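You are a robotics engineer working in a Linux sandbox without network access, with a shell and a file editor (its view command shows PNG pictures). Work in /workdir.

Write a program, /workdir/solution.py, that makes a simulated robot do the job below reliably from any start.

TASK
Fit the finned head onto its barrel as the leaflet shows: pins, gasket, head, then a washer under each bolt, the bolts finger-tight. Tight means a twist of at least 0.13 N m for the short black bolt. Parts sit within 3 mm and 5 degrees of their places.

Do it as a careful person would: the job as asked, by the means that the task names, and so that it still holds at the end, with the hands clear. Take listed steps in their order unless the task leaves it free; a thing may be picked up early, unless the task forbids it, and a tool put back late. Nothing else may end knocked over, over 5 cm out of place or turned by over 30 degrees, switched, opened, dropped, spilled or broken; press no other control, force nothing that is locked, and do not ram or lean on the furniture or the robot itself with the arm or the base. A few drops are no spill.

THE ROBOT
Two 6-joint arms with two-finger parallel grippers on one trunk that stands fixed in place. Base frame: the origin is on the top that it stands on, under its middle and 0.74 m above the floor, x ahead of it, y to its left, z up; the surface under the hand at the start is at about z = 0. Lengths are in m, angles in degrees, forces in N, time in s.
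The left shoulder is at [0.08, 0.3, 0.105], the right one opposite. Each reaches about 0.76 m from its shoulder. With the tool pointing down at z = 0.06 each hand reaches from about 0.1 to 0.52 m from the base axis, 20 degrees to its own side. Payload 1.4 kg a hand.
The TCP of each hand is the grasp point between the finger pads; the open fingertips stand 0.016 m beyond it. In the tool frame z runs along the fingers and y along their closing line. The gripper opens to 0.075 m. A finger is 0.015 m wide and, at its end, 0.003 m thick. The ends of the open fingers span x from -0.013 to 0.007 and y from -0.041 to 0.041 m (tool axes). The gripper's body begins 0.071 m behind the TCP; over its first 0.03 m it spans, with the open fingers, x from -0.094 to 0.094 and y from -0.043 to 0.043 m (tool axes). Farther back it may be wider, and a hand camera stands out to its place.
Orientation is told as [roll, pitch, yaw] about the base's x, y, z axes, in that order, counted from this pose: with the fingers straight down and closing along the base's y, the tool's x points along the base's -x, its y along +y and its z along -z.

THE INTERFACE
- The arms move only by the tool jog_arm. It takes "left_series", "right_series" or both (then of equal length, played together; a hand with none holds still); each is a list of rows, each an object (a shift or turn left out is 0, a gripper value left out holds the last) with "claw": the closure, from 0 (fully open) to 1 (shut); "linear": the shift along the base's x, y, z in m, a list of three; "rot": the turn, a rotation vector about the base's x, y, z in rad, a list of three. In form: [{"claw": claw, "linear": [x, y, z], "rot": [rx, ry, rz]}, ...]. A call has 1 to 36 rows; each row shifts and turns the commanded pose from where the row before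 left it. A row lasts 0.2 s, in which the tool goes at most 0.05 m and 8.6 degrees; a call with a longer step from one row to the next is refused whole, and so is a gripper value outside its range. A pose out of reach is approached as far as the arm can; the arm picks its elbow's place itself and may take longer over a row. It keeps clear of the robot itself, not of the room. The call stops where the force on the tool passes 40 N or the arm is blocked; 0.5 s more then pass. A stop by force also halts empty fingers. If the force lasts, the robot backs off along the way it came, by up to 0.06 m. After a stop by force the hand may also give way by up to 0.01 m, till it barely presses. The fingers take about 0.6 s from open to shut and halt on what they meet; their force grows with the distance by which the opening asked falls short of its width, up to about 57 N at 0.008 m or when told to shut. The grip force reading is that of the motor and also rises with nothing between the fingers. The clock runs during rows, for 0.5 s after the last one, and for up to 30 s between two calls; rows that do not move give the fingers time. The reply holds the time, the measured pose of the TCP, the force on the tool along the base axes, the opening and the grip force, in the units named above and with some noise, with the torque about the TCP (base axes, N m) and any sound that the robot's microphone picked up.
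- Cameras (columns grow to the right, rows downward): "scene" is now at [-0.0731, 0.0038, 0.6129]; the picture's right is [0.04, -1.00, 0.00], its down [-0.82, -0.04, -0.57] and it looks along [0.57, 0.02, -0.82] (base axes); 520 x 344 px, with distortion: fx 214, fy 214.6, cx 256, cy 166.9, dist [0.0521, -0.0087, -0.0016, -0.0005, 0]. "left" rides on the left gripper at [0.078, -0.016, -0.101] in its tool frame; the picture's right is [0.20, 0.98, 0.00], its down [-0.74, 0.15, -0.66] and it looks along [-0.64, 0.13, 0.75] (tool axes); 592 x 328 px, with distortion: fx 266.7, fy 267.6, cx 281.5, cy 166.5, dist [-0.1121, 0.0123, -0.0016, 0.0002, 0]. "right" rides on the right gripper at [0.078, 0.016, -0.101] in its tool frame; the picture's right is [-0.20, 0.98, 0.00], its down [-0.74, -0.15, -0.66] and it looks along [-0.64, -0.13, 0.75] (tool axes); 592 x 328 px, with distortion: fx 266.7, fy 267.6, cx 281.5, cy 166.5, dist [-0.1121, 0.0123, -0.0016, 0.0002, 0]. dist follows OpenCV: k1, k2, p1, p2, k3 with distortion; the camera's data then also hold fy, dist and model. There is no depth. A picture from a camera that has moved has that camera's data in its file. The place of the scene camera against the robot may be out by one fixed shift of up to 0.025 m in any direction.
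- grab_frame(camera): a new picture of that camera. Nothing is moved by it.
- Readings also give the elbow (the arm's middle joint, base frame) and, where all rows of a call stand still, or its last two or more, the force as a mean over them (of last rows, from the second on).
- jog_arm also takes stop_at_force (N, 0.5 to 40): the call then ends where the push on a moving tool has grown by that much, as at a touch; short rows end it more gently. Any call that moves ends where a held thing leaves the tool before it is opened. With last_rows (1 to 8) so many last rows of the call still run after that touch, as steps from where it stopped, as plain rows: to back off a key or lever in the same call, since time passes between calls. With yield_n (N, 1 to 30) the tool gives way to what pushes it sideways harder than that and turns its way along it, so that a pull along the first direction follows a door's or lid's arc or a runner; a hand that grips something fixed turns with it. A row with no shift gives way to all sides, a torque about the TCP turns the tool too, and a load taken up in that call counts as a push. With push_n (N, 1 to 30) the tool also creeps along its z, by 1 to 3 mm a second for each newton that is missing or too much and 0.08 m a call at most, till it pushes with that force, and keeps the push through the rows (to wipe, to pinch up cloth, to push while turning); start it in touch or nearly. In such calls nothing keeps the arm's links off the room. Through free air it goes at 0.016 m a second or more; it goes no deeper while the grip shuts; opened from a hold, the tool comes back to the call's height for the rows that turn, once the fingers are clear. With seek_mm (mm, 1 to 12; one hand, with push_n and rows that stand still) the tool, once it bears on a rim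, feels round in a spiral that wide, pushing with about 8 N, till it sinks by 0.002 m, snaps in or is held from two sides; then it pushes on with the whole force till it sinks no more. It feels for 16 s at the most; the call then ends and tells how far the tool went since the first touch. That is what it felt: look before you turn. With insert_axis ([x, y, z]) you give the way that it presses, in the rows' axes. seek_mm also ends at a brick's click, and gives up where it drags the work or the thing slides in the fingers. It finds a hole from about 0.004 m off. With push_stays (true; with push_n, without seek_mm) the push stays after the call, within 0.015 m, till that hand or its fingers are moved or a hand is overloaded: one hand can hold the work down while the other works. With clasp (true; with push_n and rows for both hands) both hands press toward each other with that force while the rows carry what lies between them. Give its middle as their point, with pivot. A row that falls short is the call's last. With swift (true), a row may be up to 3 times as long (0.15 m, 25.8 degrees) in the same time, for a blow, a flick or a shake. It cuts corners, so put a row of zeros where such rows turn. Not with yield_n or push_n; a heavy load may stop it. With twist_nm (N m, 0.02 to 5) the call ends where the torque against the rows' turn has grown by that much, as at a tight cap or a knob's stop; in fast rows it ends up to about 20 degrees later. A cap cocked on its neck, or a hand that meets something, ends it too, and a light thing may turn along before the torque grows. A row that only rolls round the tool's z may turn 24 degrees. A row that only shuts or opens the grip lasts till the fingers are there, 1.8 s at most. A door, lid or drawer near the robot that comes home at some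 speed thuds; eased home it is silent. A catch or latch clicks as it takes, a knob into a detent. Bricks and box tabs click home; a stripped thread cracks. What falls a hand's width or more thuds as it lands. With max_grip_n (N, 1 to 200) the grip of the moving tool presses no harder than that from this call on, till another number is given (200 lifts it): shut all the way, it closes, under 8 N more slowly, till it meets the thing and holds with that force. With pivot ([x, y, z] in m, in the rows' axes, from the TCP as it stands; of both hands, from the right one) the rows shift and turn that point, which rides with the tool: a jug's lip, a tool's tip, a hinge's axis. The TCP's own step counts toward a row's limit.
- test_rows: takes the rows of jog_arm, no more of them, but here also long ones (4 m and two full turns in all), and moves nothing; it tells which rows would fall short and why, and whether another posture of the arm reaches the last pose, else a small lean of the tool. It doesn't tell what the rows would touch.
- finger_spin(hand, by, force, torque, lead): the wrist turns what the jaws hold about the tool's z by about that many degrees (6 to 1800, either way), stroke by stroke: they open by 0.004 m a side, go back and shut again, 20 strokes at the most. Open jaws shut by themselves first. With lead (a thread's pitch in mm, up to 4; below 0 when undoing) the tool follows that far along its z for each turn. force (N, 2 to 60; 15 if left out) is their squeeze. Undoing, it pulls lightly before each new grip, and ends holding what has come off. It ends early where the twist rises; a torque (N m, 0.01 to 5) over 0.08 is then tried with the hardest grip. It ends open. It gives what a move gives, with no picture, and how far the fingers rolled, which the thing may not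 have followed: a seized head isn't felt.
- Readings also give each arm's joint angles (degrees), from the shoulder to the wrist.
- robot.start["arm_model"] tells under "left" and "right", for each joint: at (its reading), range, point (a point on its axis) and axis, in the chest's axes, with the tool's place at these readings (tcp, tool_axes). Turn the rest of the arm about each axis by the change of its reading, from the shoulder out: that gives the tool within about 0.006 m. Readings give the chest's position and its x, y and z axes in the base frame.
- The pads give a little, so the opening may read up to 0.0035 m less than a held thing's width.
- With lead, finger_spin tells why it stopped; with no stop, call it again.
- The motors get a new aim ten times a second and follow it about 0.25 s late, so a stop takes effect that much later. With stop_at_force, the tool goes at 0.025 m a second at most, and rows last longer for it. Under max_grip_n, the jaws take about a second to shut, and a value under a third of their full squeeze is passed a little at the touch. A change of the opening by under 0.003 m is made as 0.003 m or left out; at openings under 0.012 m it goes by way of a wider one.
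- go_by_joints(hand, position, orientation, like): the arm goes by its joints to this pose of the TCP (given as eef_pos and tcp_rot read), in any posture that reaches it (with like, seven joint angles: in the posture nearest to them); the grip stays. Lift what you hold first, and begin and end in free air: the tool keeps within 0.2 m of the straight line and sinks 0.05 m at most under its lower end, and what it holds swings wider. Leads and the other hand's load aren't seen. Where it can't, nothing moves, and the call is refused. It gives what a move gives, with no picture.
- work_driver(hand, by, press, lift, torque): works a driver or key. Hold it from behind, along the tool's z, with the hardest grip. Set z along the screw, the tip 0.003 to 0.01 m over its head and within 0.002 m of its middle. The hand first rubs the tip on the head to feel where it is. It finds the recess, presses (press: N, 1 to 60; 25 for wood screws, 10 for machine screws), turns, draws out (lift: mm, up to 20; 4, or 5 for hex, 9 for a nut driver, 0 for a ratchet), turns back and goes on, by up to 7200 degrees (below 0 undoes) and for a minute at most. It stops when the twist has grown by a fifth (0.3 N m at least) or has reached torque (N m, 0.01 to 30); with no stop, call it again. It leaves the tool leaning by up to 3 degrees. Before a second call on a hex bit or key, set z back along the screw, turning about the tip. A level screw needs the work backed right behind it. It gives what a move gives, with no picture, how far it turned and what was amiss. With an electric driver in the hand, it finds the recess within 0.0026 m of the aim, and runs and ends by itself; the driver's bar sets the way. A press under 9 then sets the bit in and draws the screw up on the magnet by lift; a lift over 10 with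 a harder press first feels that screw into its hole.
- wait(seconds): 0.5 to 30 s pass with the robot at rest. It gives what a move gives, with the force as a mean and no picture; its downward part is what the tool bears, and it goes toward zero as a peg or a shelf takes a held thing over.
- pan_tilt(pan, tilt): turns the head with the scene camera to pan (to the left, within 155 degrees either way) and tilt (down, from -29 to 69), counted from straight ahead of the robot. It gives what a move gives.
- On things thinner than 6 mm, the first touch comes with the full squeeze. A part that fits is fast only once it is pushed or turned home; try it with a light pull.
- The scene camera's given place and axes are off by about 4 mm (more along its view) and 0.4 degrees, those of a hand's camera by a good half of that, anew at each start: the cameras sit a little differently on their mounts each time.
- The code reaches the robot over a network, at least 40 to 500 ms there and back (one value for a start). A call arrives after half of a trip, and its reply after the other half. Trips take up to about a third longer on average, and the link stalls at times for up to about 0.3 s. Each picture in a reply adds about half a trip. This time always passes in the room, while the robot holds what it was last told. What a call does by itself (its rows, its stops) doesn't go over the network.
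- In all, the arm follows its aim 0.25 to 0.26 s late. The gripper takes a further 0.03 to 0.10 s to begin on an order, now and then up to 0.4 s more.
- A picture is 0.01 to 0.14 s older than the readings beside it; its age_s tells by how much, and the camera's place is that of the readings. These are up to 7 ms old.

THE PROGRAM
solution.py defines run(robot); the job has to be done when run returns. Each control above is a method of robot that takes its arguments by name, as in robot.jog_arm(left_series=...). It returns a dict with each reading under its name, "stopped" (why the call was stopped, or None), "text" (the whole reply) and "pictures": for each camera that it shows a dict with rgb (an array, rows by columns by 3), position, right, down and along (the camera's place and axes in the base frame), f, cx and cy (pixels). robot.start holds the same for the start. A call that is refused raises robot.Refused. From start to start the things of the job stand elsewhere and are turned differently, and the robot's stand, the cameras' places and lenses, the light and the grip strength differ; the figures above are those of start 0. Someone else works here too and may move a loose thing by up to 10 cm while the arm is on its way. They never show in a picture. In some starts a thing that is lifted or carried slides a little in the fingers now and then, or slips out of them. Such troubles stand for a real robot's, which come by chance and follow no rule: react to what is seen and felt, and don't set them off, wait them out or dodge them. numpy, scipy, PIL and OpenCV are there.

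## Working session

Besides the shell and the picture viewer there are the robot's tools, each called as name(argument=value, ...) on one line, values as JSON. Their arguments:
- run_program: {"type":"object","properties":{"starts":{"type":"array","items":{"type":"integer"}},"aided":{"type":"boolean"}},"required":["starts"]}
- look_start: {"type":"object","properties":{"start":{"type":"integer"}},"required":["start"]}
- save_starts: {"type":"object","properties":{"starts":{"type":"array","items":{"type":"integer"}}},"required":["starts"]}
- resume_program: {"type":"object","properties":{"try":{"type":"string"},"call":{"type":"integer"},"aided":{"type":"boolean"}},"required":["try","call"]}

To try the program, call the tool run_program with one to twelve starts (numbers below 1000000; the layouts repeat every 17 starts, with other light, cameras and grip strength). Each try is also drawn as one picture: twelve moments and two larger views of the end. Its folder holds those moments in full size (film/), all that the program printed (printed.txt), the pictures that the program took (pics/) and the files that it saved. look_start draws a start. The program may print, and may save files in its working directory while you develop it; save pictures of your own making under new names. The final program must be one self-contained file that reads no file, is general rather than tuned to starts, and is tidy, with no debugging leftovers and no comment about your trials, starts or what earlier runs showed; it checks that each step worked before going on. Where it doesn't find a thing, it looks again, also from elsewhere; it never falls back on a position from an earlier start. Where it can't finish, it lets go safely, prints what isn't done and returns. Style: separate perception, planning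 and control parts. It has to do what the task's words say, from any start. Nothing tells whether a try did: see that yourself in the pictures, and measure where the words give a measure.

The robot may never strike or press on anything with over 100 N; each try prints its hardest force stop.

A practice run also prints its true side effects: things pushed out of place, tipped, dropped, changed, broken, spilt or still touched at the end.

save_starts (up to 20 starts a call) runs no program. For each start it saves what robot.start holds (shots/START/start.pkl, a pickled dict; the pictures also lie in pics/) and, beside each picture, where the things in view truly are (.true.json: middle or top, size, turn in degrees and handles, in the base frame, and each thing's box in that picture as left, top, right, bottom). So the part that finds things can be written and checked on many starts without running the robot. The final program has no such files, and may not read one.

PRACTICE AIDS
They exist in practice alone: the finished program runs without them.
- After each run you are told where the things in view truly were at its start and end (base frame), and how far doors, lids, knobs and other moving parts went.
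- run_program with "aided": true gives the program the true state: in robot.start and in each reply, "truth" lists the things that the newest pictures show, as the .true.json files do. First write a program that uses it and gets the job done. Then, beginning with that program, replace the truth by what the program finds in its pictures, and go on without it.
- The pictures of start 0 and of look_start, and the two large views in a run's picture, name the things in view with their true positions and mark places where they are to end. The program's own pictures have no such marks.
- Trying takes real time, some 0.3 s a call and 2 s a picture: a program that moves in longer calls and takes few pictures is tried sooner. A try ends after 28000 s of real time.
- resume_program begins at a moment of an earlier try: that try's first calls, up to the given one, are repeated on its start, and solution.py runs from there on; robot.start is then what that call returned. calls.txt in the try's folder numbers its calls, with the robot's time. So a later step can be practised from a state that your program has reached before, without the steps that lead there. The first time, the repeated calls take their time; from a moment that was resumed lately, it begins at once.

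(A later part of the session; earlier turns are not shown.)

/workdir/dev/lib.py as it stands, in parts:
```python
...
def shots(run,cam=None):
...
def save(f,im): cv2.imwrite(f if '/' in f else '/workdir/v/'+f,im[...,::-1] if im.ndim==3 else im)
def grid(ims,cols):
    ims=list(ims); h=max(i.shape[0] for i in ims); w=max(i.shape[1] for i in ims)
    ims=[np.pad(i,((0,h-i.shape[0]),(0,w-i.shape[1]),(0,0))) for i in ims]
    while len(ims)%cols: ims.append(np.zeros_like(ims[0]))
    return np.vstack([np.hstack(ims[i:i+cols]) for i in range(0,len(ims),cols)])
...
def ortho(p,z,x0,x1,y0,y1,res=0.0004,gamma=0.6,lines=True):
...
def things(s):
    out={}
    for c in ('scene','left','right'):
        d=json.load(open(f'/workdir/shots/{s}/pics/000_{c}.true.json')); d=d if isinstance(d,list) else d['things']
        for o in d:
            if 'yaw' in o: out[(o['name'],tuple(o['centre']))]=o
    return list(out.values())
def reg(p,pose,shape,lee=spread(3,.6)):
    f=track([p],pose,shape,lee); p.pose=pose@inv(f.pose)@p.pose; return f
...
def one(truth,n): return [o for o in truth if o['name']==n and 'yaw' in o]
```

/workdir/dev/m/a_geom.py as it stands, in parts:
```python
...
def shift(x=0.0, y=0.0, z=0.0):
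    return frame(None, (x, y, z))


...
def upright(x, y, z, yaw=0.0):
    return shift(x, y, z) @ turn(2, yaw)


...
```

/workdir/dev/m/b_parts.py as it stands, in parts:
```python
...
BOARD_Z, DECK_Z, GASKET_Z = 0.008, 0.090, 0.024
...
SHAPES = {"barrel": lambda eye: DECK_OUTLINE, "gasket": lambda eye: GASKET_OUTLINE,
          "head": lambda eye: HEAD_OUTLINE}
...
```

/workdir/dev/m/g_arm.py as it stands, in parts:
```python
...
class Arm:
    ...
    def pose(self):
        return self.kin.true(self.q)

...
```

```bash
cd /workdir/dev; cat x3.py x5.py x7.py x8.py x9.py; cat lib.py fm2.py fitmodel.py
```

```text
def pins(j):
    L, R = j.arms['left'], j.arms['right']; B = j.marks['barrel']
    for k in range(2):
        pin = j.things['locating pin'][0]
        P = j.best(L, np.array(pin['centre']) + (0, 0, 0.007), [20], [pin], 0.026, at=PINCH)
        j.pick(L, P, 0.026); held = inv(L.pose) @ shift(*(np.array(pin['centre']) - (0, 0, 0.012))); held[1, 3] = 0
        L.slide(shift(0, 0, 0.03) @ P); L.picture(); del j.things['locating pin'][0]
        hole = place(B.pose, (*PIN_HOLES[k], 0))
        G = j.best(L, hole, [20], [pin], 0.01, at=held[:3, 3])
        j.go(L, L.kin.solve(shift(0, 0, 0.03) @ G), skip=[pin], load=place(held, [(0, 0, 0)]))
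        H = shift(0, 0, 0.004) @ G; L.slide(H); j.align(L, H, at=held[:3, 3]); j.sight(L, 'barrel'); j.show('pin')
        j.sink(L, 17); L.grip(0.025); L.slide(shift(0, 0, 0.03) @ L.pose); L.picture(); j.show('pin')
    checkpoint(j, 'pins')


def gasket(j):
    L, R = j.arms['left'], j.arms['right']; B = j.marks['barrel']
    Gk = j.marks['gasket']; C = []
    for (x, y, hd) in ((0.0414, -0.003, 90), (-0.0414, -0.003, 90), (0, 0.0394, 0), (0, 0.0394, 180)):
        for t in (15, 20, 10):
            rel = tool_pose((x, y, -0.001), hd, t) @ shift(0.002, 0, -0.0095)
            qs = [L.kin.solve(shift(0, 0, u) @ M @ rel, 4) for M, u in ((Gk.pose, 0), (Gk.pose, 0.03), (B.pose, 0.002), (B.pose, 0.035))]
            if all(q is not None for q in qs): C.append((max(abs(q[5]) for q in qs) + abs(t - 15) + 0.1 * y, rel))
    rel = min(C, key=lambda c: c[0])[1]; P = Gk.pose @ rel
    j.pick(L, P, 0.045, force=30); held = inv(L.pose) @ Gk.pose; held = j.inhand(L, 'gasket', held); j.show('head gasket')
    L.slide(shift(0, 0, 0.03) @ P); held = j.inhand(L, 'gasket', held); j.show('head gasket')
    goal = lambda z: shift(0, 0, z) @ B.pose @ inv(held)
    load = place(held, box_corners((-0.056, 0, 0.056), (-0.07, 0, 0.052), (-0.002,)))
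    j.go(L, L.kin.solve(goal(0.035)), skip=['gasket'], load=load, speed=0.5); held = j.inhand(L, 'gasket', held)
    L.slide(goal(0.018)); j.align(L, goal(0.018), 0.4, held[:3, 3], twist_slack=0.4); j.inhand(L, 'gasket', held); j.show('head gasket')
    j.sink(L, 14); j.inhand(L, 'gasket', held); j.show('head gasket', 'pin')
    L.grip(0.042); L.picture(); j.show('head gasket', 'pin')
    L.slide(shift(0, 0, 0.03) @ L.pose); L.grip(0.075); L.picture(); j.show('head gasket', 'pin', 'barrel')
    j.park(L); Gk.pose = shift(0, 0, 0.002) @ B.pose; j.cal.sightings = [s for s in j.cal.sightings if s[2] is not Gk] + [(*s[:2], j.oldG, *s[3:]) for s in j.cal.sightings if s[2] is Gk]
    checkpoint(j, 'gasket')


def head(j):
    L, R = j.arms['left'], j.arms['right']; B = j.marks['barrel']; Hd = j.marks['head']; C = []
    j.watch(R, B.pose[:3, 3], dist=0.15); j.sight(R, 'barrel', add=False)
    S = shift(0, 0, 0.002) @ B.pose; room = j.room(R, ['head'], 0.045)
    for hd in range(0, 360, 10):
        for t in range(10, 41, 5):
            rel = tool_pose((0, 0, 0.046), hd, t) @ shift(*-PINCH)
            Ps = [shift(0, 0, u) @ M @ rel for M, u in ((Hd.pose, 0), (Hd.pose, 0.03), (S, 0), (S, 0.035))]; qs = [R.kin.solve(P, 4) for P in Ps]
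            if all(q is not None for q in qs) and min(room.round_all(q) for q in qs) > 0.01: C.append((max(abs(q[5]) for q in qs) + 2 * t, rel, hd, t, qs))
    c = min(C, key=lambda c: c[0]); print(c[2:]); rel = c[1]; P = Hd.pose @ rel
    j.pick(R, P, 0.045); held = inv(R.pose) @ Hd.pose; held = j.inhand(R, 'head', held); j.show('cylinder head')
    R.slide(shift(0, 0, 0.03) @ P); j.st(R, 'lift', shift(0, 0, 0.03) @ P); print(R.aim - R.reading); held = j.inhand(R, 'head', held); j.show('cylinder head')
    R.note(j.robot.wait(seconds=2)); j.st(R, 'weigh')
    goal = lambda z: shift(0, 0, z) @ S @ inv(held)
    load = place(held, box_corners((-0.056, 0, 0.056), (-0.052, 0, 0.052), (0,)))
    j.go(R, R.kin.solve(goal(0.035)), skip=['head'], load=load, speed=0.4); print(R.aim - R.reading); held = j.inhand(R, 'head', held)
    for d in (1, -1, 1, -1):
        q = R.reading + d * np.array([1, -2, -2, -2, 2, 2]); R.run([R.aim + d * np.array([2, -3, -3, -3, 3, 3])] * 4, 0.1); R.weight = 1; R.weight_at = place(held, (0, 0, 0.018)); print('lag', R.aim - R.reading, R.load(R.reading)); R.weight = 0
    checkpoint(j, 'head_hover')


def body(j):
    for a in j.arms.values(): a.aim_known = False; a.extra_kick = np.zeros((2, 6)); a.weight, a.weight_at = 0.0, PINCH
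    j.oldG = Landmark('gasket', j.marks['gasket'].pose); j.oldG.leeway = j.marks['gasket'].leeway
    pins(j); gasket(j); head(j)


def run(robot): dev_run(robot, XJob, body, '/workdir/runs/009_start6/ck_cal.pkl')


def seat(j):
    L, R = j.arms['left'], j.arms['right']; B = j.marks['barrel']; Hd = j.marks['head']
    held = inv(tool_pose((0, 0, 0.046), 190, 25) @ shift(*-PINCH))
    R.weight, R.weight_at = 5.5, place(held, (0, 0, 0.018))
    held = j.inhand(R, 'head', held); j.show('cylinder head')
    S = shift(0, 0, 0.002) @ B.pose
    goal = lambda z: shift(0, 0, z) @ S @ inv(held)
    R.slide(goal(0.018)); j.st(R, 'slid', goal(0.018)); j.align(R, goal(0.016), 0.4, held[:3, 3], twist_slack=0.4); j.inhand(R, 'head', held); j.show('cylinder head')
    j.sink(R, 19); j.inhand(R, 'head', held); j.show('cylinder head', 'pin')
    R.weight = 0; R.run([R.holding(R.reading)] * 3); j.st(R, 'rest')
    R.grip(0.042); R.picture(); j.show('cylinder head', 'pin', 'head gasket')
    R.slide(shift(0, 0, 0.03) @ R.pose); R.grip(0.075); R.picture(); j.show('cylinder head', 'pin', 'barrel')
    old = Landmark('head', Hd.pose); old.leeway = Hd.leeway
    j.cal.sightings = [s for s in j.cal.sightings if s[2] is not Hd] + [(*s[:2], old, *s[3:]) for s in j.cal.sightings if s[2] is Hd]
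    Hd.pose = Hd.first_pose = S
    j.watch(R, S[:3, 3] + (0, 0, 0.03), dist=0.15); j.sight(R, 'head', add=False)
    checkpoint(j, 'head')


def body(j):
    seat(j)


def run(robot): dev_run(robot, XJob, body, '/workdir/runs/013_start6/ck_head_hover.pkl')


def apex_pose(point, h, t, below):
    """wedge apex so far below the point, contact window centred"""
    P = tool_pose((0, 0, 0), h, t); apex = place(P, (0.006, 0, 0.0153)); d = np.array([np.cos(h * DEG), np.sin(h * DEG), 0])
    off = 0.5 * (min(below / np.tan((t + 10) * DEG), 0.0125) - below * np.tan(t * DEG))
    return shift(*(np.array(point) - apex - Z * below - d * off)) @ P


def washers(j):
    L, R = j.arms['left'], j.arms['right']; Hd = j.marks['head']; kin = R.kin
    for k in range(4):
        w = j.things['thick washer'][0]; c = np.array(w['centre']); hole = place(Hd.pose, (*BOLT_HOLES[k], 0.032))
        room = j.room(R, [w], 0.036); room2 = j.room(R, [w], 0.03); az = np.arctan2(*(hole - kin.base)[1::-1]) / DEG
        for t in range(15, 45, 3):
            G = [(room2.round_hand(apex_pose(hole + Z * 0.008, h, t, 0.0045)), -abs(h - az), h) for h in az + np.arange(-60, 61, 10)
                 if all(kin.solve(shift(0, 0, u) @ apex_pose(hole, h, t, 0.0045), 4) is not None for u in (0, 0.035))]
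            G = [g for g in G if g[0][0] > 0.003 and g[0][1] > 0.01]
            if G: break
        hg = max(G, key=lambda g: g[1])[2]
        C = [(min(*room.round_hand(P), 0.005) - 1e-5 * abs(h), h, P) for h in range(-60, 61, 10) for P in [apex_pose(c, h, t, 0.0045)] if kin.solve(P, 4) is not None]
        cl, h, P = max(C, key=lambda c: c[0]); say(j, 'washer', k, 'tilt', t, 'pick heading', h, 'room', cl, 'place', hg - az)
        j.pick(R, P, 0.036, force=20); held = inv(R.pose) @ shift(*c); held[1, 3] = 0; at = held[:3, 3]
        R.slide(shift(0, 0, 0.03) @ P); R.picture(); j.show('washer'); del j.things['thick washer'][0]
        G = apex_pose(hole, hg, t, 0.0045); G = shift(*(hole - place(G, at))) @ G
        j.go(R, kin.solve(shift(0, 0, 0.03) @ G), skip=[w], load=place(held, [(0, 0, 0)]))
        H = shift(0, 0, 0.006) @ G; R.slide(H); j.align(R, H, 0.4, at); j.sight(R, 'head', add=False); j.show('washer'); say(j, 'hole', hole * 1e3)
        j.sink(R, 5); R.picture(); j.show('washer'); R.grip(0.032); R.picture(); j.show('washer'); R.slide(shift(0, 0, 0.03) @ R.pose); R.picture()
    j.watch(R, Hd.pose[:3, 3] + (0, 0, 0.03), dist=0.15); j.sight(R, 'head', add=False); j.show('washer')
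    checkpoint(j, 'washers')


def body(j):
    washers(j)


def run(robot): dev_run(robot, XJob, body, '/workdir/runs/014_start6/ck_head.pkl')


def bolt_in(j, k, t=35):
    L, R = j.arms['left'], j.arms['right']; Hd = j.marks['head']; kin = R.kin
    b = [o for o in j.things['short black bolt'] if o['tilt'] < 30 and o['centre'][2] < 0.1][0]; c = np.array(b['centre'])
    hole = place(Hd.pose, (*BOLT_HOLES[k], 0.036)); az = np.arctan2(*(hole - kin.base)[1::-1]) / DEG
    room = j.room(R, [b], 0.032)
    C = [(min(*room.round_hand(P), 0.008) - 1e-5 * abs(h), h, P) for h in range(-60, 61, 30) for P in [apex_pose(c + Z * 0.027, h, t, 0.006)] if kin.solve(P, 4) is not None]
    cl, h, P = max(C, key=lambda c: c[0]); say(j, 'bolt', k, 'pick heading', h, 'room', cl)
    j.pick(R, P, 0.032); print(R.aim - R.reading); held = inv(R.pose) @ shift(*c - Z * 0.029); held[1, 3] = 0; at = held[:3, 3]
    R.slide(shift(0, 0, 0.045) @ P); R.picture(); j.show('black bolt'); j.things['short black bolt'].remove(b)
    G = tool_pose((0, 0, 0), az, t); G = shift(*(hole - place(G, at))) @ G
    j.go(R, kin.solve(shift(0, 0, 0.02) @ G), skip=[b], load=place(held, [(0, 0, 0)]))
    H = shift(0, 0, 0.004) @ G; R.slide(H); j.align(R, H, 0.4, at); R.picture(); j.show('black bolt'); say(j, 'hole', hole * 1e3)
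    L.picture()
    j.sink(R, 12); R.picture(); j.show('black bolt', 'washer'); L.picture()
    R.slide(shift(0, 0, -0.02) @ R.pose); j.st(R, 'deep'); R.picture(); j.show('black bolt', 'washer')
    R.grip(0.03); R.picture(); j.show('black bolt'); R.slide(shift(0, 0, 0.03) @ R.pose); R.picture(); L.picture()


def body(j):
    L, R = j.arms['left'], j.arms['right']; Hd = j.marks['head']
    j.things['thick washer'] = []
    j.watch(R, np.array((0.443, -0.19, 0.04)), dist=0.16, tilt=20)
    j.go(L, L.kin.solve(looking_at(L.kin, Hd.pose[:3, 3] + (0, 0, 0.04), -45, 40, 0, 0.29, -22))); print(L.pose[:3, 3]); L.picture()
    bolt_in(j, 2); bolt_in(j, 0); j.park(R)
    checkpoint(j, 'bolts_in')


def run(robot): dev_run(robot, XJob, body, '/workdir/runs/016_start6/ck_washers.pkl')


def body(j):
    L, R = j.arms['left'], j.arms['right']; Hd = j.marks['head']; kin = R.kin
    top = np.array((0.392, -0.0193, 0.140)); az = np.arctan2(*(top - kin.base)[1::-1]) / DEG; t = 24
    pose = lambda a, dz=0: apex_pose(top + Z * (dz - 0.003), az + a, t, 0.006)
    def stroke(a0, a1, step=7.4, **k):
        n = int(abs(a1 - a0) / step) + 1
        return R.follow([kin.solve(pose(a)) for a in np.linspace(a0, a1, n + 1)], **k)
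    hd = lambda: wrap(yaw_of(R.pose @ FINGERS_DOWN) - az)
    def info(tag):
        b = [o for o in tr(j, 'black bolt') if abs(o['centre'][1] + 0.019) < 0.01]
        say(j, tag, 'head %.1f' % hd(), 'pinch', (place(R.pose, PINCH) - place(pose(hd()), PINCH)) * 1e3, 'T', R.torque, 'F', R.force, 'w', R.width, R.reply['right_gripper_force'], 'lag', (R.aim - R.reading), [(o['centre'][2], o['yaw']) for o in b], [o['yaw'] for o in tr(j, 'barrel') + tr(j, 'cylinder head')], R.reply['stopped'], [l for l in R.reply['text'].split('\n') if 'ound' in l or 'heard' in l])
    R.picture()
    for tw in (0.2, 0.35, None):
        R.grip(0.028); R.regain_aim(); R.note(j.robot.wait(seconds=0.5)); stroke(hd(), 48); R.settle(pose(48), slack=1.5, height_slack=1.0, twist_slack=5); info('at')
        R.grip(0); info('grip')
        if tw: stroke(48, 8, 1.5, twist_nm=tw); info('turned %s' % tw); R.note(j.robot.wait(seconds=1)); info('wait')
        else:
            for a in range(48, 8, -4):
                n = 3; R.run([R.dragging(kin.solve(pose(a - 4)), kin.solve(pose(a - 4)) - kin.solve(pose(a)))] * 2); info('aim %d' % (a - 4))


def run(robot): dev_run(robot, XJob, body, '/workdir/runs/021_start6/ck_snug.pkl')
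import pickle,time,sys,glob,json
for f in 'a_geom c_kin d_vision b_parts e_calib f_plan g_arm'.split(): exec(compile(open(f'/workdir/dev/m/{f}.py').read(),f,'exec'))
np.set_printoptions(precision=2,suppress=True,linewidth=220); U6=spread(1,1)
def rundir(run): return glob.glob(f'/workdir/runs/{run}*')[0]
def log(run): return pickle.load(open(rundir(run)+'/log.pkl','rb'))
def shots(run,cam=None):
    out=[]
    for name,k,r,x in log(run):
        if name=='grab_frame' and (cam is None or k['camera']==cam):
            c=k['camera']; p=Picture(r['pictures'][c]); p.n=x['n']; p.cam=c; p.truth=r.get('truth'); p.x=x
            if c in x:
                p.kin=Kinematics(c); p.kin.set_flaws(x[c][1]); p.q=x[c][0]; p.w=x[c][2]; p.tool=p.kin.true(p.q); p.pose=p.tool@p.kin.mount
                p.hidden=p.cover([place(p.tool,h) for h in hand_hulls(p.w)])
            out.append(p)
    return out
def save(f,im): cv2.imwrite(f if '/' in f else '/workdir/v/'+f,im[...,::-1] if im.ndim==3 else im)
def grid(ims,cols):
    ims=list(ims); h=max(i.shape[0] for i in ims); w=max(i.shape[1] for i in ims)
    ims=[np.pad(i,((0,h-i.shape[0]),(0,w-i.shape[1]),(0,0))) for i in ims]
    while len(ims)%cols: ims.append(np.zeros_like(ims[0]))
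    return np.vstack([np.hstack(ims[i:i+cols]) for i in range(0,len(ims),cols)])
def crop(p,centre,half=50,sc=4,pts=(),gamma=1,label=None,flip=True):
    c=np.rint(p.pixels(np.array(centre)) if len(centre)==3 else centre).astype(int); hx,hy=np.broadcast_to(half,2)
    im=cv2.warpAffine(p.rgb,np.array([[sc,0,(hx-c[0]+.5)*sc-.5],[0,sc,(hy-c[1]+.5)*sc-.5]],float),(int(2*hx*sc),int(2*hy*sc)),flags=cv2.INTER_CUBIC)
    if gamma!=1: im=(255*(im/255.)**gamma).astype(np.uint8)
    for P,col in zip(pts,[(0,255,0),(255,0,255),(0,255,255),(255,255,0)]*3):
        if len(P)==0: continue
        uv=p.pixels(np.array(P)[:,:3]) if np.shape(P)[1]>2 else np.array(P)
        for u,v in (uv-c+[hx+.5,hy+.5])*sc-.5:
            if abs(u)<1e4 and abs(v)<1e4: cv2.circle(im,(int(round(u)),int(round(v))),1 if sc>=4 else 0,col,-1)
    if flip and getattr(p,'cam','')!='scene': im=im[::-1,::-1].copy()
    cv2.putText(im,str(label if label is not None else getattr(p,'n','')),(3,14),0,0.5,(255,0,0),1)
    return im
def outl(p,pose,shape): return carried(pose,shape(place(inv(pose),p.pose[:3,3])))
def motion(run,n0=0,n1=10**9,side=None):
    for name,k,r,x in log(run)[1:]:
        if n0<=x['n']<=n1 and 'time_s' in r and name!='grab_frame':
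            for s in ([side] if side else [a for a in ('left','right') if a+'_series' in k or k.get('hand')==a]):
                print(x['n'],name,r['time_s'],s,np.array(r[s+'_eef_pos'])*1000,r[s+'_tcp_rot'],'F',r[s+'_wrist_force'],'w',r[s+'_gripper_width'],r[s+'_gripper_force'],r['stopped'] or '')
def ortho(p,z,x0,x1,y0,y1,res=0.0004,gamma=0.6,lines=True):
    ys,xs=np.meshgrid(np.arange(y1,y0,-res),np.arange(x1,x0,-res))
    uv=p.pixels(np.stack([xs,ys,0*xs+z],-1)).astype(np.float32)
    im=cv2.remap(p.rgb,uv[...,0],uv[...,1],cv2.INTER_CUBIC); im=(255*(im/255.)**gamma).astype(np.uint8)
    if not lines: return im
    for x in np.arange(np.ceil(x0*100)+1,x1*100):
        v=int(round((x1-x/100)/res)); im[v:v+1,::4]=(255,0,0); cv2.putText(im,str(int(x*10)),(0,v),0,0.3,(255,0,0),1)
    for y in np.arange(np.ceil(y0*100)+1,y1*100):
        u=int(round((y1-y/100)/res)); im[::4,u:u+1]=(255,0,0)
        if y%2==0: cv2.putText(im,str(int(y*10)),(u-12,10),0,0.3,(0,0,255),1)
    return im
def things(s):
    out={}
    for c in ('scene','left','right'):
        d=json.load(open(f'/workdir/shots/{s}/pics/000_{c}.true.json')); d=d if isinstance(d,list) else d['things']
        for o in d:
            if 'yaw' in o: out[(o['name'],tuple(o['centre']))]=o
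    return list(out.values())
def reg(p,pose,shape,lee=spread(3,.6)):
    f=track([p],pose,shape,lee); p.pose=pose@inv(f.pose)@p.pose; return f
def start(s):
    d=pickle.load(open(f'/workdir/shots/{s}/start.pkl','rb')); p=Picture(d['pictures']['scene']); p.cam='scene'; p.truth=things(s); p.n=s; return p
def one(truth,n): return [o for o in truth if o['name']==n and 'yaw' in o]
exec(open('fitmodel.py').read())
def mkbolt(p,full=False):
    q={k:v*MM for k,v in p.items()}
    cyl=[(0,0,q['t0'],q['f0'],q['sr']),(0,0,q['f0'],q['f1'],q['fr']),(0,0,q['f1'],0.058,0.0088)]
    def shape(eye):
        o=np.vstack([flanks(0,0,q['t0'],q['f0'],q['sr'],eye,20),flanks(0,0,q['f0'],q['f1'],q['fr'],eye,2),arc(0,0,q['t0'],q['sr'],16),arc(0,0,q['f0'],q['fr'],30),arc(0,0,q['f1'],q['fr'],30)])
        return withmask(o,eye,cyl,full)
    return shape
def mkwasher(p,full=False):
    q={k:v*MM for k,v in p.items()}
    o=np.vstack([arc(0,0,q['z1'],q['r1'],30),arc(0,0,q['z0'],q['r0'],30),arc(0,0,q['z1'],q['ri'],20)])
    return lambda eye: withmask(o,eye,[(0,0,q['z0'],q['z1'],q['r0'])],full)
def mkpin(p,full=False):
    q={k:v*MM for k,v in p.items()}
    def shape(eye):
        o=np.vstack([flanks(0,0,q['z0'],q['z1'],q['r'],eye,12),arc(0,0,q['z0'],q['r'],16),arc(0,0,q['z1'],q['r'],16),arc(0,0,q['z2'],q['rt'],16)])
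        return withmask(o,eye,[(0,0,q['z0'],q['z1'],q['r'])],full)
    return shape
def collect(runs,name,half,make,p0,thr):
    data=[]
    for run in runs:
        for p in shots(run):
            if not hasattr(p,'kin') or not p.truth: continue
            for o in p.truth:
                if o['name']==name and o.get('tilt',90)<4:
                    P=shift(*o['centre'])@shift(0,0,-half)
                    if norm(P[:3,3]-p.pose[:3,3])>.22: continue
                    f=track([p],P,make(p0),spread(1.5,1.5),(4,3,2,2))
                    if f.score>thr and f.shown>.7: data.append(([p],f.pose))
    print(name,len(data)); return data[:60]
if __name__=='__main__':
    b0=dict(sr=5,t0=0.7,f0=42,f1=44.5,fr=10.5); db=collect(['018','015'],'short black bolt',.029,mkbolt,b0,.3); b=fitmodel(db,mkbolt,b0,list(b0),6,spread(1,1))
    w0=dict(z1=4,r1=11.5,z0=0.3,r0=11.5,ri=5.3); dw=collect(['018','015','016'],'thick washer',.002,mkwasher,w0,.5); w=fitmodel(dw,mkwasher,w0,['r1','z0','r0','ri'],6,spread(1,1))
    p0=dict(z0=.8,z1=23,r=5,z2=24,rt=4); dp=collect(['013','009_start6','009_start2'],'locating pin',.012,mkpin,p0,.3); p=fitmodel(dp,mkpin,p0,['z0','z1','r','rt'],6,spread(1,1))
    ims=[]
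    for d,mk,pp,h,zz in ((db,mkbolt,b,56,.029),(dw,mkwasher,w,28,.002),(dp,mkpin,p,28,.012)):
        for pics,P in d[::max(1,len(d)//4)][:4]:
            f=track(pics,P,mk(pp),spread(1,1),(3,2)); ims.append(crop(pics[0],place(f.pose,(0,0,zz)),(h*.85,h),168/h,[outl(pics[0],f.pose,mk(pp))],gamma=.7,label='%.2f'%f.score))
    save('a.png',grid(ims,4))
exec(open('lib.py').read())
def fitmodel(data,make,p0,free,rounds=4,lee=spread(2,1),verbose=True):
    """data: list of (pictures,pose). make(params)->shape"""
    p=dict(p0)
    for it in range(rounds):
        N=np.zeros((len(free),)*2); g=np.zeros(len(free)); sc=[]
        for i,(pics,pose) in enumerate(data):
            f=track(pics,pose,make(p),lee,(4,3,2,2)); sc.append(f.score); A=[];B=[];M=[];W=[]
            for pic in pics:
                eye=place(inv(f.pose),pic.pose[:3,3]); o,keep=make(p,True)(eye); o=o[keep]
                t,n,w,sh=nearest_edges(pic,inv(pic.pose)@f.pose,o,2); m,s=edge_misses(pic,f.pose,o[:,:3],t,n)
                J=[]
                for k in free:
                    o2=make({**p,k:p[k]+0.01},True)(eye)[0][keep]; J.append((edge_misses(pic,f.pose,o2[:,:3],t,n)[0]-m)/0.01)
                A.append(np.array(J).T);B.append(s);M.append(m);W.append(w/(1+(m/0.5)**2))
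            A,B,M,W=np.vstack(A),np.vstack(B),np.concatenate(M),np.concatenate(W)
            BB=inv((B.T*W)@B+np.diag(1/lee**2)); AB=(A.T*W)@B
            N+=(A.T*W)@A-AB@BB@AB.T; g+=(A.T*W)@M-AB@BB@((B.T*W)@M+untwist(inv(pose)@f.pose)/lee**2)
        d=-np.linalg.solve(N+np.eye(len(free)),g)
        for k,v in zip(free,d): p[k]+=1.3*v
        if verbose and it in (0,rounds-1): print('score %.3f'%np.mean(sc),{k:round(p[k],2) for k in free})
    return p
def withmask(o,eye,cyl,full):
    idx=unhidden(np.c_[o,np.arange(len(o))],eye,cyl)[:,-1].astype(int); keep=np.zeros(len(o),bool); keep[idx]=True
    return (o,keep) if full else o[keep]
```

View /workdir/start0/pics/000_scene.png

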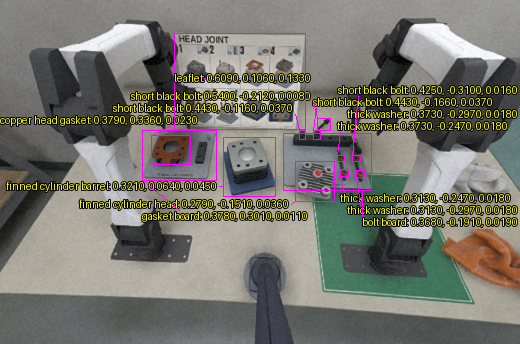

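```bash
cd /workdir/dev; cat > l2.py <<'E'
exec(open('lib.py').read())
for s in range(17):
    T=things(s); f=lambda n:[o for o in T if o['name']==n]
    def d(n): return ' '.join('(%.0f,%.0f,%.0f y%.0f%s)'%(*np.array(o['centre'])*1e3,o['yaw'],' t%.0f'%o['tilt'] if o.get('tilt',0)>5 else '') for o in f(n))
    print(s,'bar',d('finned cylinder barrel'),'gb',d('gasket board'),'bb',d('bolt board'),'leaf',d('leaflet'),'head',d('finned cylinder head'),'gk',d('copper head gasket'))
    print('     pins',d('locating pin'),'bolts',d('short black bolt'))
print(set(o['name'] for s in range(17) for o in things(s)))
E
python3 l2.py; cat ../runs/022*/printed.txt | head -30; ls ../runs; df -h /workdir
```

```text
0 bar (321,64,45 y-163) gb (378,301,11 y-89) bb (368,-191,19 y-90) leaf (609,106,133 y-89) head (279,-151,36 y166) gk (379,336,23 y-89)
     pins (311,442,12 y-25) (440,215,20 y163) bolts (443,-116,37 y-90) (443,-166,37 y-90) (425,-310,16 y56 t83) (540,-212,8 y44 t83)
1 bar (326,-23,45 y143) gb (358,215,11 y-92) bb (373,-288,19 y-90) leaf (607,-17,133 y-92) head (354,-233,36 y-90) gk (360,249,23 y-92)
     pins (404,158,20 y-146) (451,250,20 y133) bolts (449,-213,37 y-90) (430,-455,8 y112 t83) (448,-313,37 y-90) (448,-363,37 y-90)
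2 bar (347,69,45 y-68) gb (318,304,11 y-90) bb (318,-191,19 y-90) leaf (580,-22,133 y-90) head (258,-133,36 y36) gk (319,339,23 y-90)
     pins (412,352,20 y-3) (342,435,12 y-156) bolts (363,-205,16 y120 t83) (355,-115,16 y-179 t83) (392,-354,8 y-113 t83) (370,-269,16 y36 t83)
3 bar (218,115,45 y164) gb (258,340,11 y-83) bb (268,-141,19 y-90) leaf (511,10,133 y-88) head (216,-82,36 y-2) gk (255,375,23 y-83)
     pins (334,435,20 y-13) (349,483,12 y41) bolts (363,-39,16 y115 t83) (306,-189,20 y65 t96) (303,-96,16 y50 t83) (343,-261,16 y153 t83)
4 bar (340,33,45 y-178) gb (304,252,11 y-76) bb (316,-222,19 y-91) leaf (569,-24,133 y-94) head (264,-157,36 y32) gk (296,286,23 y-76)
     pins (385,194,13 y-76 t90) (391,311,20 y-80) bolts (392,-148,37 y-91) (365,-323,16 y105 t83) (286,-388,8 y-32 t83) (363,-241,16 y80 t83)
5 bar (316,70,45 y-106) gb (335,340,11 y-82) bb (368,-191,19 y-90) leaf (629,31,133 y-90) head (313,-145,36 y-94) gk (331,375,23 y-82)
     pins (292,267,20 y-162) (434,343,20 y176) bolts (413,-96,16 y60 t83) (443,-166,37 y-90) (443,-216,37 y-90) (428,-326,13 y-49 t96)
6 bar (358,19,45 y-90) gb (371,244,11 y-81) bb (368,-241,19 y-90) leaf (625,-25,133 y-91) head (277,-178,36 y123) gk (367,279,23 y-81)
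     pins (310,172,20 y119) (378,196,20 y69) bolts (443,-166,37 y-90) (443,-216,37 y-90) (431,-366,16 y-52 t83) (419,-300,16 y3 t83)
7 bar (277,73,45 y18) gb (268,304,11 y-90) bb (268,-191,19 y-90) leaf (521,27,133 y-87) head (187,-126,36 y117) gk (269,339,23 y-90)
     pins (185,234,20 y34) (328,415,12 y-12) bolts (308,-94,16 y76 t83) (404,-102,8 y161 t83) (343,-216,37 y-90) (264,-346,8 y-44 t83)
8 bar (243,57,45 y97) gb (268,306,11 y-95) bb (268,-191,19 y-90) leaf (533,106,133 y-91) head (223,-151,36 y-162) gk (272,341,23 y-95)
     pins (177,336,20 y102) (350,293,20 y136) bolts (343,-116,37 y-90) (343,-166,37 y-90) (249,-343,13 y-104 t72) (341,-310,16 y-179 t83)
9 bar (289,75,45 y112) gb (259,347,11 y-89) bb (268,-191,19 y-90) leaf (511,12,133 y-87) head (248,-136,36 y-90) gk (260,382,23 y-89)
     pins (347,345,20 y155) bolts (343,-116,37 y-90) (340,-340,8 y-117 t83) (343,-216,37 y-90) (322,-297,16 y-141 t83)
10 bar (308,69,45 y-90) gb (322,348,11 y-80) bb (316,-187,19 y-88) leaf (542,-2,133 y-89) head (231,-118,36 y-66) gk (317,382,23 y-80)
     pins  bolts (387,-320,13 y-144 t97) (390,-159,37 y-88) (330,-141,16 y160 t83) (280,-347,8 y-68 t83)
11 bar (293,21,45 y158) gb (308,244,11 y-89) bb (318,-241,19 y-90) leaf (551,-54,133 y-93) head (232,-185,36 y-114) gk (309,279,23 y-89)
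     pins (381,377,12 y-3) bolts (393,-166,37 y-90) (314,-401,8 y-4 t83) (337,-205,16 y7 t83) (395,-349,16 y-169 t83)
12 bar (358,36,45 y-83) gb (367,257,11 y-88) bb (368,-241,19 y-90) leaf (597,1,133 y-91) head (301,-145,36 y-100) gk (367,292,23 y-88)
     pins (272,261,20 y72) (449,263,20 y-91) bolts (410,-200,16 y-56 t83) (447,-458,8 y153 t83) (323,-243,16 y154 t83) (350,-385,12 y-97 t95)
13 bar (318,15,45 y3) gb (369,275,11 y-82) bb (368,-241,19 y-90) leaf (617,36,133 y-90) head (274,-164,36 y-133) gk (365,309,23 y-82)
     pins (298,217,20 y74) (445,209,20 y65) bolts (422,-131,16 y-86 t83) (391,-217,16 y145 t83) (466,-132,14 y7 t102) (423,-330,16 y43 t83)
14 bar (406,87,45 y-91) gb (354,335,11 y-78) bb (368,-191,19 y-90) leaf (624,81,133 y-90) head (350,-154,36 y164) gk (348,370,23 y-78)
     pins (337,283,20 y-155) (307,246,20 y-25) bolts (443,-116,37 y-90) (452,-79,16 y144 t83) (443,-216,37 y-90) (457,-326,13 y-47 t98)
15 bar (333,-34,45 y-74) gb (306,202,11 y-87) bb (318,-291,19 y-90) leaf (568,-66,133 y-92) head (231,-237,36 y-54) gk (305,237,23 y-87)
     pins  bolts (393,-216,37 y-90) (347,-213,16 y-99 t83) (341,-294,16 y-176 t83) (328,-249,16 y104 t83)
16 bar (325,96,45 y88) gb (368,304,11 y-90) bb (369,-186,19 y-93) leaf (613,57,133 y-92) head (293,-94,36 y-38) gk (369,339,23 y-90)
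     pins (373,444,12 y-118) bolts (447,-115,37 y-93) (345,-344,8 y-104 t83) (442,-215,37 y-93) (427,-307,16 y-34 t82)
{'locating pin', 'finned cylinder head', 'gasket board', 'bolt board', 'short black bolt', 'copper head gasket', 'leaflet', 'finned cylinder barrel', 'thick washer'}
002_start1
003_start0
004_start0
005_start0
005_start11
005_start7
006_start7
007_start10
008_start10
009_start2
009_start6
010_start6
011_start6
012_start12
012_start6
013_start6
014_start6
015_start6
016_start6
017_start6
018_start6
019_start6
020_start6
021_start6
022_start6
Filesystem      Size  Used Avail Use% Mounted on
/dev/vda        252G  2.6G   79G   4% /
```

```bash
cd /workdir/dev; rm -f D1.pkl D2.pkl ../v/a.png; cat > l3.py <<'E'
exec(open('lib.py').read())
P=shots('009_start6')+shots('009_start2')
print([(p.n,p.cam) for p in P])
ims=[p.rgb[::-1,::-1].copy() for p in P if p.cam!='scene']
for i,(im,p) in enumerate(zip(ims,[p for p in P if p.cam!='scene'])): cv2.putText(im,str(p.n),(3,14),0,.5,(255,0,0),1)
save('a.png',grid(ims[:12],3))
E
python3 l3.py
```

```text
[(4, 'left'), (6, 'left'), (8, 'left'), (10, 'left'), (12, 'left'), (14, 'right'), (16, 'right'), (18, 'right'), (20, 'right'), (22, 'right'), (24, 'right'), (26, 'right'), (28, 'right'), (30, 'right'), (32, 'right'), (34, 'right'), (36, 'right'), (38, 'right'), (41, 'left'), (43, 'left'), (45, 'left'), (47, 'left'), (49, 'left'), (51, 'left'), (53, 'left'), (55, 'left'), (4, 'left'), (6, 'left'), (8, 'left'), (10, 'left'), (12, 'left'), (14, 'right'), (16, 'right'), (18, 'right'), (20, 'right'), (22, 'right'), (24, 'right'), (26, 'right'), (28, 'right'), (30, 'right'), (32, 'right'), (34, 'right'), (36, 'right'), (38, 'right'), (41, 'left'), (43, 'left'), (45, 'left'), (47, 'left'), (49, 'left'), (51, 'left'), (53, 'left'),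 (55, 'left')]
```

View /workdir/v/a.png

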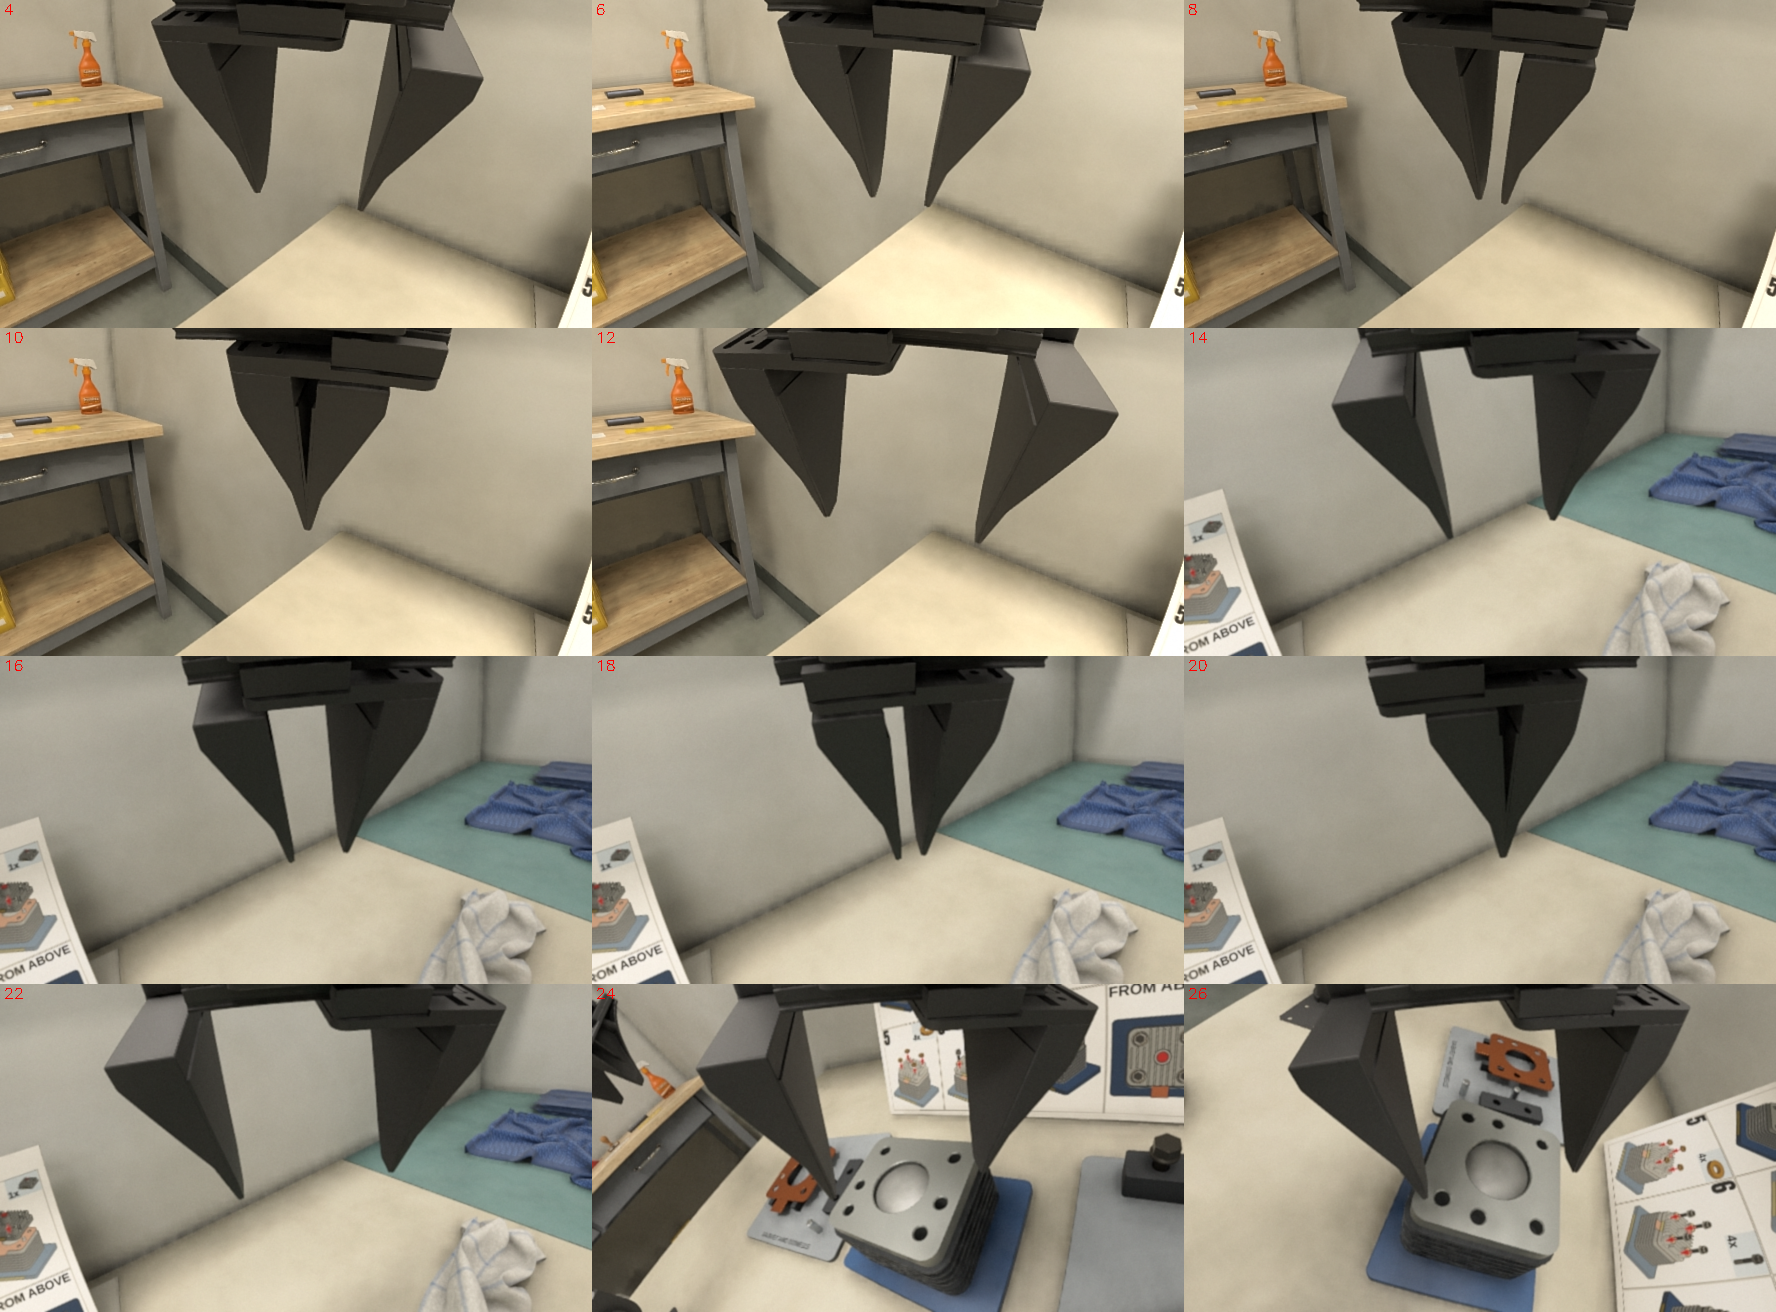

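```bash
cd /workdir/dev; rm -f ../v/a.png; cat > l3.py <<'E'
exec(open('lib.py').read())
ims=[]
for run,ns in (('009_start6',(49,51,53)),('009_start2',(49,51,53))):
  for p in shots(run):
    if p.n in ns:
        g=one(p.truth,'copper head gasket')[0]; b=one(p.truth,'gasket board')[0]
        f=reg(p,upright(*g['centre'][:2],GASKET_Z,g['yaw'])@shift(0,.011,0),SHAPES['gasket'])
        p.pose=inv(upright(*b['centre'][:2],0,b['yaw']))@p.pose; print(p.n,f.score,p.pose[:3,3],b['size'])
        ims.append(ortho(p,0.008,-.115,.115,-.115,.115,.0004,.7))
save('a.png',grid(ims,3))
E
python3 l3.py
```

```text
49 0.0 [0.06 0.04 0.22] [0.21, 0.21, 0.022]
51 0.9049180327868852 [-0.07 -0.17  0.18] [0.21, 0.21, 0.022]
53 0.7347670250896058 [0.13 0.01 0.15] [0.21, 0.21, 0.022]
49 0.853448275862069 [ 0.26 -0.05  0.29] [0.21, 0.21, 0.022]
51 0.971830985915493 [-0.   -0.08  0.17] [0.21, 0.21, 0.022]
53 0.9105960264900662 [-0.13 -0.14  0.19] [0.21, 0.21, 0.022]
```

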